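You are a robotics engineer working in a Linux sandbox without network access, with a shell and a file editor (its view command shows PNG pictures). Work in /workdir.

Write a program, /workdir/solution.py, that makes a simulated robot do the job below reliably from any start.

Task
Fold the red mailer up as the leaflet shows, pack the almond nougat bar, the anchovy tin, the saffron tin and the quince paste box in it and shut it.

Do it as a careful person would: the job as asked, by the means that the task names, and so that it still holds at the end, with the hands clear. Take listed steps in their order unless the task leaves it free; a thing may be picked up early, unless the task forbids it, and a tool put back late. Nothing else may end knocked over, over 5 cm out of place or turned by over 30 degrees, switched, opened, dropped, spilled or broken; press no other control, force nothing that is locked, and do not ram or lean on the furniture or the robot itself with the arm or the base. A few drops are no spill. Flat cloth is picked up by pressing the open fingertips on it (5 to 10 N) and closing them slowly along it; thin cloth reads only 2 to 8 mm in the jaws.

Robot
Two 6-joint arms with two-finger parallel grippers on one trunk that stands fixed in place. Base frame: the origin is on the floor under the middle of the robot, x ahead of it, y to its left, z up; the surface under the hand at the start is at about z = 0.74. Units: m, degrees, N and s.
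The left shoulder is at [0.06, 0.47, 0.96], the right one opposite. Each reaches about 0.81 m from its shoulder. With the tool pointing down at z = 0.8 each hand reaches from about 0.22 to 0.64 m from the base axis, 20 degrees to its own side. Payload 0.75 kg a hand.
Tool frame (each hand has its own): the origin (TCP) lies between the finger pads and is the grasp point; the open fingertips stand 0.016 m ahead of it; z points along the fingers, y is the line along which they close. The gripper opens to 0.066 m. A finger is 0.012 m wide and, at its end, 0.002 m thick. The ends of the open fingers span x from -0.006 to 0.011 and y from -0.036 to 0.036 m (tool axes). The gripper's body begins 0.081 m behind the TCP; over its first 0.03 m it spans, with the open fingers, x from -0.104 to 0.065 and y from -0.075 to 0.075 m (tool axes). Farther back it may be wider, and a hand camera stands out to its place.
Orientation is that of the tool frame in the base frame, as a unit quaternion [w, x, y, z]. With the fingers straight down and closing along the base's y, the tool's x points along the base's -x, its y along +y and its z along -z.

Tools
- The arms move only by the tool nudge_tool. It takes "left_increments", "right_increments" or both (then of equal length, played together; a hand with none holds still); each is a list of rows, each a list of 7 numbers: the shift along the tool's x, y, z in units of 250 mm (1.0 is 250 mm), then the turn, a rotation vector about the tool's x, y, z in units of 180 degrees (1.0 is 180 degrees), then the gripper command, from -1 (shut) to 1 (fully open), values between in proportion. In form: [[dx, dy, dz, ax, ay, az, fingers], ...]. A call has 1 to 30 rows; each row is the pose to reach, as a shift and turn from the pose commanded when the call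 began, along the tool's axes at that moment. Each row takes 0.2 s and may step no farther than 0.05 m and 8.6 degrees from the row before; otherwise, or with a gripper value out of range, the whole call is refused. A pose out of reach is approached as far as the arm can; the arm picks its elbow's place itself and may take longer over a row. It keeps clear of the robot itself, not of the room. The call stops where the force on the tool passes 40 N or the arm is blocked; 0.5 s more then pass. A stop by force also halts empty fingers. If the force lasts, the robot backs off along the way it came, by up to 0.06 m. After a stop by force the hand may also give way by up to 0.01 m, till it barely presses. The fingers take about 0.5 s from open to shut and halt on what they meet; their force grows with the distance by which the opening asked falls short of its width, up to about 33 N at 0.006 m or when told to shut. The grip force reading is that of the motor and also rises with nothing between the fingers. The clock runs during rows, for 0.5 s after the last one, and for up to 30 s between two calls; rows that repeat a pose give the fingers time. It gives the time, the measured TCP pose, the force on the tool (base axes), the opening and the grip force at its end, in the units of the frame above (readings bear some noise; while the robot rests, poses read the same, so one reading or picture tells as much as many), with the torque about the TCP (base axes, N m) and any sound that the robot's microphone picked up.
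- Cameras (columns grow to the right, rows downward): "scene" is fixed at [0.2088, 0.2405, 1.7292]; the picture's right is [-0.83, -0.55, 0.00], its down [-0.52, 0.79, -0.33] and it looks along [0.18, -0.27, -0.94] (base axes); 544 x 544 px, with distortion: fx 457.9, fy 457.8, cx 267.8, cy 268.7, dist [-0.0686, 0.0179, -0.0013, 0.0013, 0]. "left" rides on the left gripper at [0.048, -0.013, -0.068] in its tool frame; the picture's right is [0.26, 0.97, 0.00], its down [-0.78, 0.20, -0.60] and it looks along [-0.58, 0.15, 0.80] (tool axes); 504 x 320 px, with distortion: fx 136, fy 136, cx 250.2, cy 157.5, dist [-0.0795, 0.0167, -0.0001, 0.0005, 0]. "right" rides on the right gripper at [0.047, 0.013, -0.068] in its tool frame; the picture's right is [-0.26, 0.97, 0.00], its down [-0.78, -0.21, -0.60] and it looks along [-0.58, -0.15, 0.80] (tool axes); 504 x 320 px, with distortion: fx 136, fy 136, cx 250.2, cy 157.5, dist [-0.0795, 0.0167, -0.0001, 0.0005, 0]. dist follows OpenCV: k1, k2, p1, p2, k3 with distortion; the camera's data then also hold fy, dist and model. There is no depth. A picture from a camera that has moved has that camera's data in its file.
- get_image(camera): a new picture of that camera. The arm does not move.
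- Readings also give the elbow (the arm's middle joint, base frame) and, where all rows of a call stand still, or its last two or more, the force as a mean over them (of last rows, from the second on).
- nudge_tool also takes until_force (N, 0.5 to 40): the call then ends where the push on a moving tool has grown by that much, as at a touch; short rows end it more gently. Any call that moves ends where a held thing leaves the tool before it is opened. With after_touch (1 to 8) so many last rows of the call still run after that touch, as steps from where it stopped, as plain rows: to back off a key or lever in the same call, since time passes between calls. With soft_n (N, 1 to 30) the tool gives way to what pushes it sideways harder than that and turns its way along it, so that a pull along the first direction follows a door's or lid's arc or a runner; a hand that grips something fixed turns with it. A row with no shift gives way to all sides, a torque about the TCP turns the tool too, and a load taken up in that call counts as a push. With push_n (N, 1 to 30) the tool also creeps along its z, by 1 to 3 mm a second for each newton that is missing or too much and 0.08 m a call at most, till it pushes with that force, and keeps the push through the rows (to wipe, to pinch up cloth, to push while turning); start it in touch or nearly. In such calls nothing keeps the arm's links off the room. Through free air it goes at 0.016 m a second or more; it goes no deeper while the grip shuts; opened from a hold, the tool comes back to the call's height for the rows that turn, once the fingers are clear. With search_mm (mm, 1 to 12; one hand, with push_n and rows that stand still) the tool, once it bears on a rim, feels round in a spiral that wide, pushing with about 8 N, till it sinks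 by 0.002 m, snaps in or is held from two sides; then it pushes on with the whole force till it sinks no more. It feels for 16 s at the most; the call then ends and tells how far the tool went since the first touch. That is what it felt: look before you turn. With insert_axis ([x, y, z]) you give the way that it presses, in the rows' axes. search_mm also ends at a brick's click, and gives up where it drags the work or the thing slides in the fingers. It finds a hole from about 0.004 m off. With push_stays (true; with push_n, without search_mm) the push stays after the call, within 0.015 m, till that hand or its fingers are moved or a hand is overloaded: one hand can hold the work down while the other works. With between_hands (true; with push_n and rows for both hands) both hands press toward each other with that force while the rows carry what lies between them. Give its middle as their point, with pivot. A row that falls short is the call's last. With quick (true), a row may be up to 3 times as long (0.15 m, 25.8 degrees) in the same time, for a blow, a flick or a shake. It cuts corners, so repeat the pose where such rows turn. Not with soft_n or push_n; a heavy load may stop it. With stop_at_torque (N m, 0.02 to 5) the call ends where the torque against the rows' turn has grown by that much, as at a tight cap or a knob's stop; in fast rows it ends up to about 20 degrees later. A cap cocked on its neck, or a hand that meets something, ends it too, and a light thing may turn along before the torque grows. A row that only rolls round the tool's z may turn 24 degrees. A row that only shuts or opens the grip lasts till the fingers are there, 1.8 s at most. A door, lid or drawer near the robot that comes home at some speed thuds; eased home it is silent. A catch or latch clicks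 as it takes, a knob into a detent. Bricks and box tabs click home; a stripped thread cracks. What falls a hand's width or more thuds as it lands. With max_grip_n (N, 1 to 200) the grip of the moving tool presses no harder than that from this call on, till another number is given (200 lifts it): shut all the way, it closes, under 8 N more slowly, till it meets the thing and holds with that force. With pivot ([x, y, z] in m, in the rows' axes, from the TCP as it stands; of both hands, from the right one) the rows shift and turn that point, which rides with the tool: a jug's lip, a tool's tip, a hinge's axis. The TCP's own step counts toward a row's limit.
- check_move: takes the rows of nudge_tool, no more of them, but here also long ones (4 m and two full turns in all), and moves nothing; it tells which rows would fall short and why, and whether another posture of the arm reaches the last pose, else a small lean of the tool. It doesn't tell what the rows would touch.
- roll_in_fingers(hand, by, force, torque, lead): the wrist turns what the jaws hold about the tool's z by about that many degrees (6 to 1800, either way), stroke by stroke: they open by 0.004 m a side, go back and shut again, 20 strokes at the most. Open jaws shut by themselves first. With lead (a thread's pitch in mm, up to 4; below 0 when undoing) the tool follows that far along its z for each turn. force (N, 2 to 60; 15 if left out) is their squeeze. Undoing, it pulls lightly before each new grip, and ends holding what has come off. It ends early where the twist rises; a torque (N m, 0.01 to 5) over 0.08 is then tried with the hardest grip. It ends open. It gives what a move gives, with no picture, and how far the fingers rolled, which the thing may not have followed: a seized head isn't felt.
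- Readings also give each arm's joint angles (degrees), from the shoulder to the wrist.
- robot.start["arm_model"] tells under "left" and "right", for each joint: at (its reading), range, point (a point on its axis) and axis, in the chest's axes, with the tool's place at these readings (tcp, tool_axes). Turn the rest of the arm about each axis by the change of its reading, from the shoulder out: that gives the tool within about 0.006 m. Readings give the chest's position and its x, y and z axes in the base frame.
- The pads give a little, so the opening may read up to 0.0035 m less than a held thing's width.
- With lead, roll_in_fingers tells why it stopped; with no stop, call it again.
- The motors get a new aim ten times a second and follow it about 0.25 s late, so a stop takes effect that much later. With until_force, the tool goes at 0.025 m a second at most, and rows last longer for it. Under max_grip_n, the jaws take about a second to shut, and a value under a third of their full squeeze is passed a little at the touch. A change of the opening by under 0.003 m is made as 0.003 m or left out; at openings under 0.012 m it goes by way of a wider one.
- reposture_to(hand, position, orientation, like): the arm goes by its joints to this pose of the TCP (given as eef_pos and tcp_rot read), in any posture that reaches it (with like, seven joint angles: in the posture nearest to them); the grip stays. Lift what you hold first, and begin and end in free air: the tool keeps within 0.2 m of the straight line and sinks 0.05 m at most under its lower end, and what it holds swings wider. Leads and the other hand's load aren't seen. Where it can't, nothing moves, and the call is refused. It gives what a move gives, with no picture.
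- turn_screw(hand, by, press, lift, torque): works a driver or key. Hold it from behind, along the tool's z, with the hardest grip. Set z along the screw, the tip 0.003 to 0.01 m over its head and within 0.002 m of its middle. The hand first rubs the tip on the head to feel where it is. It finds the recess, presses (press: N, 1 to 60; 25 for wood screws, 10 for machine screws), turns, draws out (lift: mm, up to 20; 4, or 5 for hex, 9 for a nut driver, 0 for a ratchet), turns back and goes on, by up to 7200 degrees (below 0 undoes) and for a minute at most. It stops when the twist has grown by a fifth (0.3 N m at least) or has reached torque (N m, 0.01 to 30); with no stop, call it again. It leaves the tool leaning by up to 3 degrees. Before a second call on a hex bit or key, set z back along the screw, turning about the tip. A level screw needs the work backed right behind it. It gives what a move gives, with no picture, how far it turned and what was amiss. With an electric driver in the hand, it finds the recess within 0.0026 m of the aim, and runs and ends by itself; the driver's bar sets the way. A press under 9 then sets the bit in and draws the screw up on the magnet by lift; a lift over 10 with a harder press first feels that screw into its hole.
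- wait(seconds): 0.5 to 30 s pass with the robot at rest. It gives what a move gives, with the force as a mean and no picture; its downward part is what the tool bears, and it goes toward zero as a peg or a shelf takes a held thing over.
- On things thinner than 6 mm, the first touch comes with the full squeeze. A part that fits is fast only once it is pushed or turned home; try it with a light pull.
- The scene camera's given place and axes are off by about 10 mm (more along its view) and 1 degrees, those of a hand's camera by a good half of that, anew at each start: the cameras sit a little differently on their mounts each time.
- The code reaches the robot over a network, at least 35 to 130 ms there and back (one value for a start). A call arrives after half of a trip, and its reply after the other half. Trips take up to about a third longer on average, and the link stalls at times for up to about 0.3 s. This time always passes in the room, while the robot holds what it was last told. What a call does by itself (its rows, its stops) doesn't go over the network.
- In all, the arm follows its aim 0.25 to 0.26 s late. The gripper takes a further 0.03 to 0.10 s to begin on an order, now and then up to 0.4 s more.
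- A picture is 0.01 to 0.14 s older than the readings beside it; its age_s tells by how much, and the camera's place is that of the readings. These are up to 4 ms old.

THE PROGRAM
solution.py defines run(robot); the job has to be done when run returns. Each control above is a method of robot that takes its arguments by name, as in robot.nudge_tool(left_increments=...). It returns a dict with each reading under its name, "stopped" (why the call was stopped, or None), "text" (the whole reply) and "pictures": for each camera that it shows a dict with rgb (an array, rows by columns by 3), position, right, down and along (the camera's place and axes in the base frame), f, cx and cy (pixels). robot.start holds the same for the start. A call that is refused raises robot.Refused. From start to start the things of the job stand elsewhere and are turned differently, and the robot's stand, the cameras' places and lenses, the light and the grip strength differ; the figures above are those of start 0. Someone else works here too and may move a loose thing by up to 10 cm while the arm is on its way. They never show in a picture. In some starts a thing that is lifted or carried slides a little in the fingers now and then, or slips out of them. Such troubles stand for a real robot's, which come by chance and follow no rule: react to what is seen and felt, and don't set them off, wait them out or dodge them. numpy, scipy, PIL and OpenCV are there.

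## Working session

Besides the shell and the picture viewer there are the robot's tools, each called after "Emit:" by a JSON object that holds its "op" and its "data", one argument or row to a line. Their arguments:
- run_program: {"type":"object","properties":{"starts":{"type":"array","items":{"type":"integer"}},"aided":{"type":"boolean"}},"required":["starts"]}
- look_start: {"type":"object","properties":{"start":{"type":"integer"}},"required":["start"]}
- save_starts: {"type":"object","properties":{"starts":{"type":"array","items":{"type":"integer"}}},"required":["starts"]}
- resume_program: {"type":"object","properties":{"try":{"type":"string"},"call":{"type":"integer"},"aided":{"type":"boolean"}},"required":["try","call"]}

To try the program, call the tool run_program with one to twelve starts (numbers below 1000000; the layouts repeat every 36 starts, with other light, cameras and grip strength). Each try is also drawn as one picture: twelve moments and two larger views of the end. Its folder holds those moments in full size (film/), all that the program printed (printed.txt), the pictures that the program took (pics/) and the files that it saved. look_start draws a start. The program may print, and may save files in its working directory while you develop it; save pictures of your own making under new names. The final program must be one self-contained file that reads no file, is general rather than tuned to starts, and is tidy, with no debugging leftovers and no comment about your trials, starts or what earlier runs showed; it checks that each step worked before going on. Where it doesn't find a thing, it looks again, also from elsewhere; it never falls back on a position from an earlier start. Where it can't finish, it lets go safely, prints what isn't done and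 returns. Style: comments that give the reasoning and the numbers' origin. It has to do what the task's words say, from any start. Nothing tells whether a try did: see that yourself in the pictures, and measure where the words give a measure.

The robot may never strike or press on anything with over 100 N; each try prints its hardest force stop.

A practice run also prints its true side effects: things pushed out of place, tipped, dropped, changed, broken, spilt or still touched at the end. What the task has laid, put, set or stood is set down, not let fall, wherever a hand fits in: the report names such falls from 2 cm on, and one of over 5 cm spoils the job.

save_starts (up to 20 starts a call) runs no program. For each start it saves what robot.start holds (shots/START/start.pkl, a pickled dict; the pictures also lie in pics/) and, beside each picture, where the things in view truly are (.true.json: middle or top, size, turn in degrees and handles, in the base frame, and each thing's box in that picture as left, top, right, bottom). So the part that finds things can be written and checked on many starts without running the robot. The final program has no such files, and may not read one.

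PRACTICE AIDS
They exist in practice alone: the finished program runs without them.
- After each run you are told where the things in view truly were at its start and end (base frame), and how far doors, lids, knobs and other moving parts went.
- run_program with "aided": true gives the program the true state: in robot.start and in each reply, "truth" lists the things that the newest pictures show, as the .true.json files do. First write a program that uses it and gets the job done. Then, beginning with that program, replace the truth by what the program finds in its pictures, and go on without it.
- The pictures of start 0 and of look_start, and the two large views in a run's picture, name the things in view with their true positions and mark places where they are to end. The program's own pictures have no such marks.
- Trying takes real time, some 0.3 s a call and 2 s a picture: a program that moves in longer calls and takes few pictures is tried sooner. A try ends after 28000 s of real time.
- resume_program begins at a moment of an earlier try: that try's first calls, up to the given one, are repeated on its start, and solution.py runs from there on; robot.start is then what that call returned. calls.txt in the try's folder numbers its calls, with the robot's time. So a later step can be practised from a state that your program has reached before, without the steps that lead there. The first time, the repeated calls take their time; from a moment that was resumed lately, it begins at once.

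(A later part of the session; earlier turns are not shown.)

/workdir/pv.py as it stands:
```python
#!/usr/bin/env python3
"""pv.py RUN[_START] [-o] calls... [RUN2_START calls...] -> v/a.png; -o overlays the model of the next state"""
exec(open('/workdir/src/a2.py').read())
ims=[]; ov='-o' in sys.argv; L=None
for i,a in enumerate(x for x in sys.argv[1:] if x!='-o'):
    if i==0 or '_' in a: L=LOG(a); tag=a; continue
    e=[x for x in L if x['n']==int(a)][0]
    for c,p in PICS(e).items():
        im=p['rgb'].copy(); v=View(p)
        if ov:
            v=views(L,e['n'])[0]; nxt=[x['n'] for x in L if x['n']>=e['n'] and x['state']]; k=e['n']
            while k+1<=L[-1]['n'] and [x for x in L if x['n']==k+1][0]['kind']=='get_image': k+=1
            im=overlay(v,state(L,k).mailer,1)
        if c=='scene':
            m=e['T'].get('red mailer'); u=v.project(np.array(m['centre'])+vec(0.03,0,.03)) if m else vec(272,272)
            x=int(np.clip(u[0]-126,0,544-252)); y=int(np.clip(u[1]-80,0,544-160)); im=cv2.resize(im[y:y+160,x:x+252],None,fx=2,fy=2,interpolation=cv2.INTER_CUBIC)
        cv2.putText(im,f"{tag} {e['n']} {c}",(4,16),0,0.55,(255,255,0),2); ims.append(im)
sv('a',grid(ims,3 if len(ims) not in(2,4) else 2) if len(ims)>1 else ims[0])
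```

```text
truly, at the end (base frame, m): black treats tray middle [0.29, -0.243, 0.746], turned -12.0 degrees; red mailer left wall top middle [0.338, 0.157, 0.8], turned to 81.3 degrees (shut 90.0, open 0.0); red mailer left outer wall middle [0.338, 0.16, 0.771], turned to 89.6 degrees (shut 90.0, open 0.0); red mailer left inner wall middle [0.337, 0.153, 0.772], turned to 97.9 degrees (shut 90.0, open 0.0); red mailer lid middle [0.333, 0.062, 0.797], turned to 91.1 degrees (shut 90.0, open 0.0); red mailer front wall middle [0.273, 0.065, 0.77], turned to 89.2 degrees (shut 90.0, open 0.0); red mailer tuck flap middle [0.276, 0.065, 0.769], turned to 88.5 degrees (shut 90.0, open 0.0); red mailer right wall top middle [0.327, -0.033, 0.8], turned to 83.0 degrees (shut 90.0, open 0.0); red mailer back wall middle [0.391, 0.059, 0.771], turned to 91.2 degrees (shut 90.0, open 0.0); red mailer right outer wall middle [0.327, -0.037, 0.771], turned to 89.6 degrees (shut 90.0, open 0.0); red mailer right inner wall middle [0.327, -0.029, 0.772], turned to 96.2 degrees (shut 90.0, open 0.0)
truly, parts that move: red mailer right wall top turns from 90 (shut) to 0 (open) degrees: 0 at the start, -0.2 to 98.7 on the way, 83 at the end; red mailer right outer wall turns from 90 (shut) to 0 (open) degrees: -0 at the start, -0.6 to 90.5 on the way, 89.6 at the end; red mailer right inner wall turns from 90 (shut) to 0 (open) degrees: 0 at the start, -0.1 to 110.8 on the way, 96.2 at the end; red mailer right back ear turns from 90 (shut) to 0 (open) degrees: 0 at the start, -11.3 to 166.5 on the way, 89.5 at the end; red mailer right front ear turns from 90 (shut) to 0 (open) degrees: -0 at the start, -21.3 to 163.2 on the way, 89.5 at the end; red mailer back wall turns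 from 90 (shut) to 0 (open) degrees: -0 at the start, -0 to 146.3 on the way, 91.2 at the end; red mailer front wall turns from 90 (shut) to 0 (open) degrees: 0 at the start, -1.3 to 145.5 on the way, 89.2 at the end; red mailer right lid wing turns from 90 (shut) to 0 (open) degrees: 0 at the start, 0 to 170.6 on the way, 96.7 at the end
done

start 173: the program ran to its end; ended at 1248 s after 581 calls; force stops 0; side effects: none; picture: runs/054_start173/film.png
truly, at the start (base frame, m): red mailer middle [0.297, 0.303, 0.741], turned -102.0 degrees; almond nougat bar middle [0.405, -0.23, 0.752], turned -167.0 degrees; red mailer inside top [0.301, 0.302, 0.743], turned -102.0 degrees; anchovy tin middle [0.388, -0.154, 0.752], turned -167.0 degrees; saffron tin middle [0.406, -0.047, 0.752], turned -77.0 degrees; quince paste box middle [0.324, -0.066, 0.752], turned -77.0 degrees; black treats tray middle [0.383, -0.134, 0.746], turned -167.0 degrees; red mailer right inner wall middle [0.256, 0.116, 0.741], turned to 0.0 degrees (shut 90.0, open 0.0); red mailer right wall top middle [0.263, 0.147, 0.741], turned to 0.0 degrees (shut 90.0, open 0.0); red mailer right back ear middle [0.356, 0.166, 0.741], turned to 0.0 degrees (shut 90.0, open 0.0); red mailer right outer wall middle [0.27, 0.178, 0.741], turned to -0.0 degrees (shut 90.0, open 0.0); red mailer right lid wing middle [0.446, 0.159, 0.741], turned to 0.0 degrees (shut 90.0, open 0.0); red mailer right front ear middle [0.187, 0.203, 0.741], turned to -0.0 degrees (shut 90.0, open 0.0); red mailer back wall middle [0.384, 0.284, 0.741], turned to -0.0 degrees (shut 90.0, open 0.0); red mailer front wall middle [0.212, 0.322, 0.741], turned to 0.0 degrees (shut 90.0, open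 0.0); red mailer lid middle [0.468, 0.265, 0.741], turned to -0.0 degrees (shut 90.0, open 0.0)
truly, at the end (base frame, m): red mailer left wall top middle [0.345, 0.25, 0.8], turned to 82.3 degrees (shut 90.0, open 0.0); red mailer left outer wall middle [0.346, 0.254, 0.771], turned to 89.6 degrees (shut 90.0, open 0.0); red mailer left lid wing middle [0.345, 0.242, 0.776], turned to 89.5 degrees (shut 90.0, open 0.0); red mailer lid middle [0.338, 0.155, 0.797], turned to 91.0 degrees (shut 90.0, open 0.0); red mailer front wall middle [0.279, 0.16, 0.77], turned to 89.1 degrees (shut 90.0, open 0.0); black treats tray middle [0.383, -0.134, 0.746], turned -167.0 degrees; red mailer right wall top middle [0.331, 0.061, 0.8], turned to 80.4 degrees (shut 90.0, open 0.0); red mailer right inner wall middle [0.331, 0.064, 0.772], turned to 98.8 degrees (shut 90.0, open 0.0); red mailer right outer wall middle [0.331, 0.057, 0.771], turned to 89.6 degrees (shut 90.0, open 0.0); mailer leaflet middle [0.704, 0.405, 0.873], turned -75.0 degrees
truly, parts that move: red mailer right inner wall turns from 90 (shut) to 0 (open) degrees: 0 at the start, 0 to 111.3 on the way, 98.8 at the end; red mailer right wall top turns from 90 (shut) to 0 (open) degrees: 0 at the start, -0.2 to 99.2 on the way, 80.4 at the end; red mailer right back ear turns from 90 (shut) to 0 (open) degrees: 0 at the start, -13 to 160.8 on the way, 89.5 at the end; red mailer right outer wall turns from 90 (shut) to 0 (open) degrees: -0 at the start, -0.6 to 90.5 on the way, 89.6 at the end; red mailer right lid wing turns from 90 (shut) to 0 (open) degrees: 0 at the start, 0 to 157.2 on the way, 89 at the end; red mailer right front ear turns from 90 (shut) to 0 (open) degrees: -0 at the start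, -10.7 to 162.2 on the way, 89.5 at the end; red mailer back wall turns from 90 (shut) to 0 (open) degrees: -0 at the start, -0.2 to 147.2 on the way, 91.3 at the end; red mailer front wall turns from 90 (shut) to 0 (open) degrees: 0 at the start, -0.9 to 146.2 on the way, 89.1 at the end
packing the anchovy tin: the anchovy tin isn't where it was
done

start 175: the program ran to its end; ended at 1163 s after 529 calls; force stops 0; side effects: none; picture: runs/054_start175/film.png
truly, at the start (base frame, m): red mailer middle [0.41, 0.284, 0.741], turned -89.0 degrees; almond nougat bar middle [0.563, -0.169, 0.752], turned -116.0 degrees; red mailer inside top [0.414, 0.284, 0.743], turned -89.0 degrees; anchovy tin middle [0.493, -0.134, 0.752], turned -116.0 degrees; saffron tin middle [0.421, -0.053, 0.752], turned -26.0 degrees; quince paste box middle [0.384, -0.128, 0.752], turned -26.0 degrees; black treats tray middle [0.475, -0.126, 0.746], turned -116.0 degrees; red mailer right front ear middle [0.326, 0.161, 0.741], turned to -0.0 degrees (shut 90.0, open 0.0); red mailer right outer wall middle [0.413, 0.156, 0.741], turned to -0.0 degrees (shut 90.0, open 0.0); red mailer right wall top middle [0.413, 0.124, 0.741], turned to 0.0 degrees (shut 90.0, open 0.0); red mailer right inner wall middle [0.414, 0.092, 0.741], turned to 0.0 degrees (shut 90.0, open 0.0); red mailer front wall middle [0.323, 0.282, 0.741], turned to 0.0 degrees (shut 90.0, open 0.0); red mailer right back ear middle [0.499, 0.164, 0.741], turned to 0.0 degrees (shut 90.0, open 0.0); red mailer back wall middle [0.498, 0.285, 0.741], turned to -0.0 degrees (shut 90.0, open 0.0); red mailer left front ear middle [0.321, 0.403, 0.741], turned to -0.0 degrees (shut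 90.0, open 0.0); red mailer right lid wing middle [0.588, 0.179, 0.741], turned to 0.0 degrees (shut 90.0, open 0.0)
truly, at the end (base frame, m): red mailer inside top [0.339, 0.157, 0.743], turned -93.0 degrees; red mailer left wall top middle [0.34, 0.252, 0.8], turned to 81.9 degrees (shut 90.0, open 0.0); red mailer left outer wall middle [0.341, 0.256, 0.771], turned to 89.6 degrees (shut 90.0, open 0.0); red mailer left lid wing middle [0.34, 0.244, 0.776], turned to 90.6 degrees (shut 90.0, open 0.0); red mailer left inner wall middle [0.34, 0.249, 0.772], turned to 97.4 degrees (shut 90.0, open 0.0); red mailer lid middle [0.336, 0.157, 0.797], turned to 91.1 degrees (shut 90.0, open 0.0); red mailer front wall middle [0.276, 0.16, 0.77], turned to 89.2 degrees (shut 90.0, open 0.0); red mailer back wall middle [0.394, 0.154, 0.771], turned to 91.2 degrees (shut 90.0, open 0.0); red mailer right wall top middle [0.33, 0.062, 0.8], turned to 80.4 degrees (shut 90.0, open 0.0); red mailer right inner wall middle [0.331, 0.066, 0.772], turned to 98.8 degrees (shut 90.0, open 0.0); red mailer right outer wall middle [0.33, 0.059, 0.771], turned to 89.6 degrees (shut 90.0, open 0.0); black treats tray middle [0.475, -0.126, 0.746], turned -116.0 degrees
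truly, parts that move: red mailer right front ear turns from 90 (shut) to 0 (open) degrees: -0 at the start, -13.4 to 164.3 on the way, 89.5 at the end; red mailer right outer wall turns from 90 (shut) to 0 (open) degrees: -0 at the start, -0.7 to 90.5 on the way, 89.6 at the end; red mailer right wall top turns from 90 (shut) to 0 (open) degrees: 0 at the start, -0.6 to 99.3 on the way, 80.4 at the end; red mailer right inner wall turns from 90 (shut) to 0 (open) degrees: 0 at the start, -0.5 to 110.4 on the way, 98.8 at the end; red mailer front wall turns from 90 (shut) to 0 (open) degrees: 0 at the start, 0 to 148.3 on the way, 89.2 at the end; red mailer right back ear turns from 90 (shut) to 0 (open) degrees: 0 at the start, -14.8 to 164.9 on the way, 89.5 at the end; red mailer back wall turns from 90 (shut) to 0 (open) degrees: -0 at the start, -0.3 to 148.5 on the way, 91.2 at the end; red mailer left front ear turns from 90 (shut) to 0 (open) degrees: -0 at the start, -34 to 163.1 on the way, 89.5 at the end
done
```

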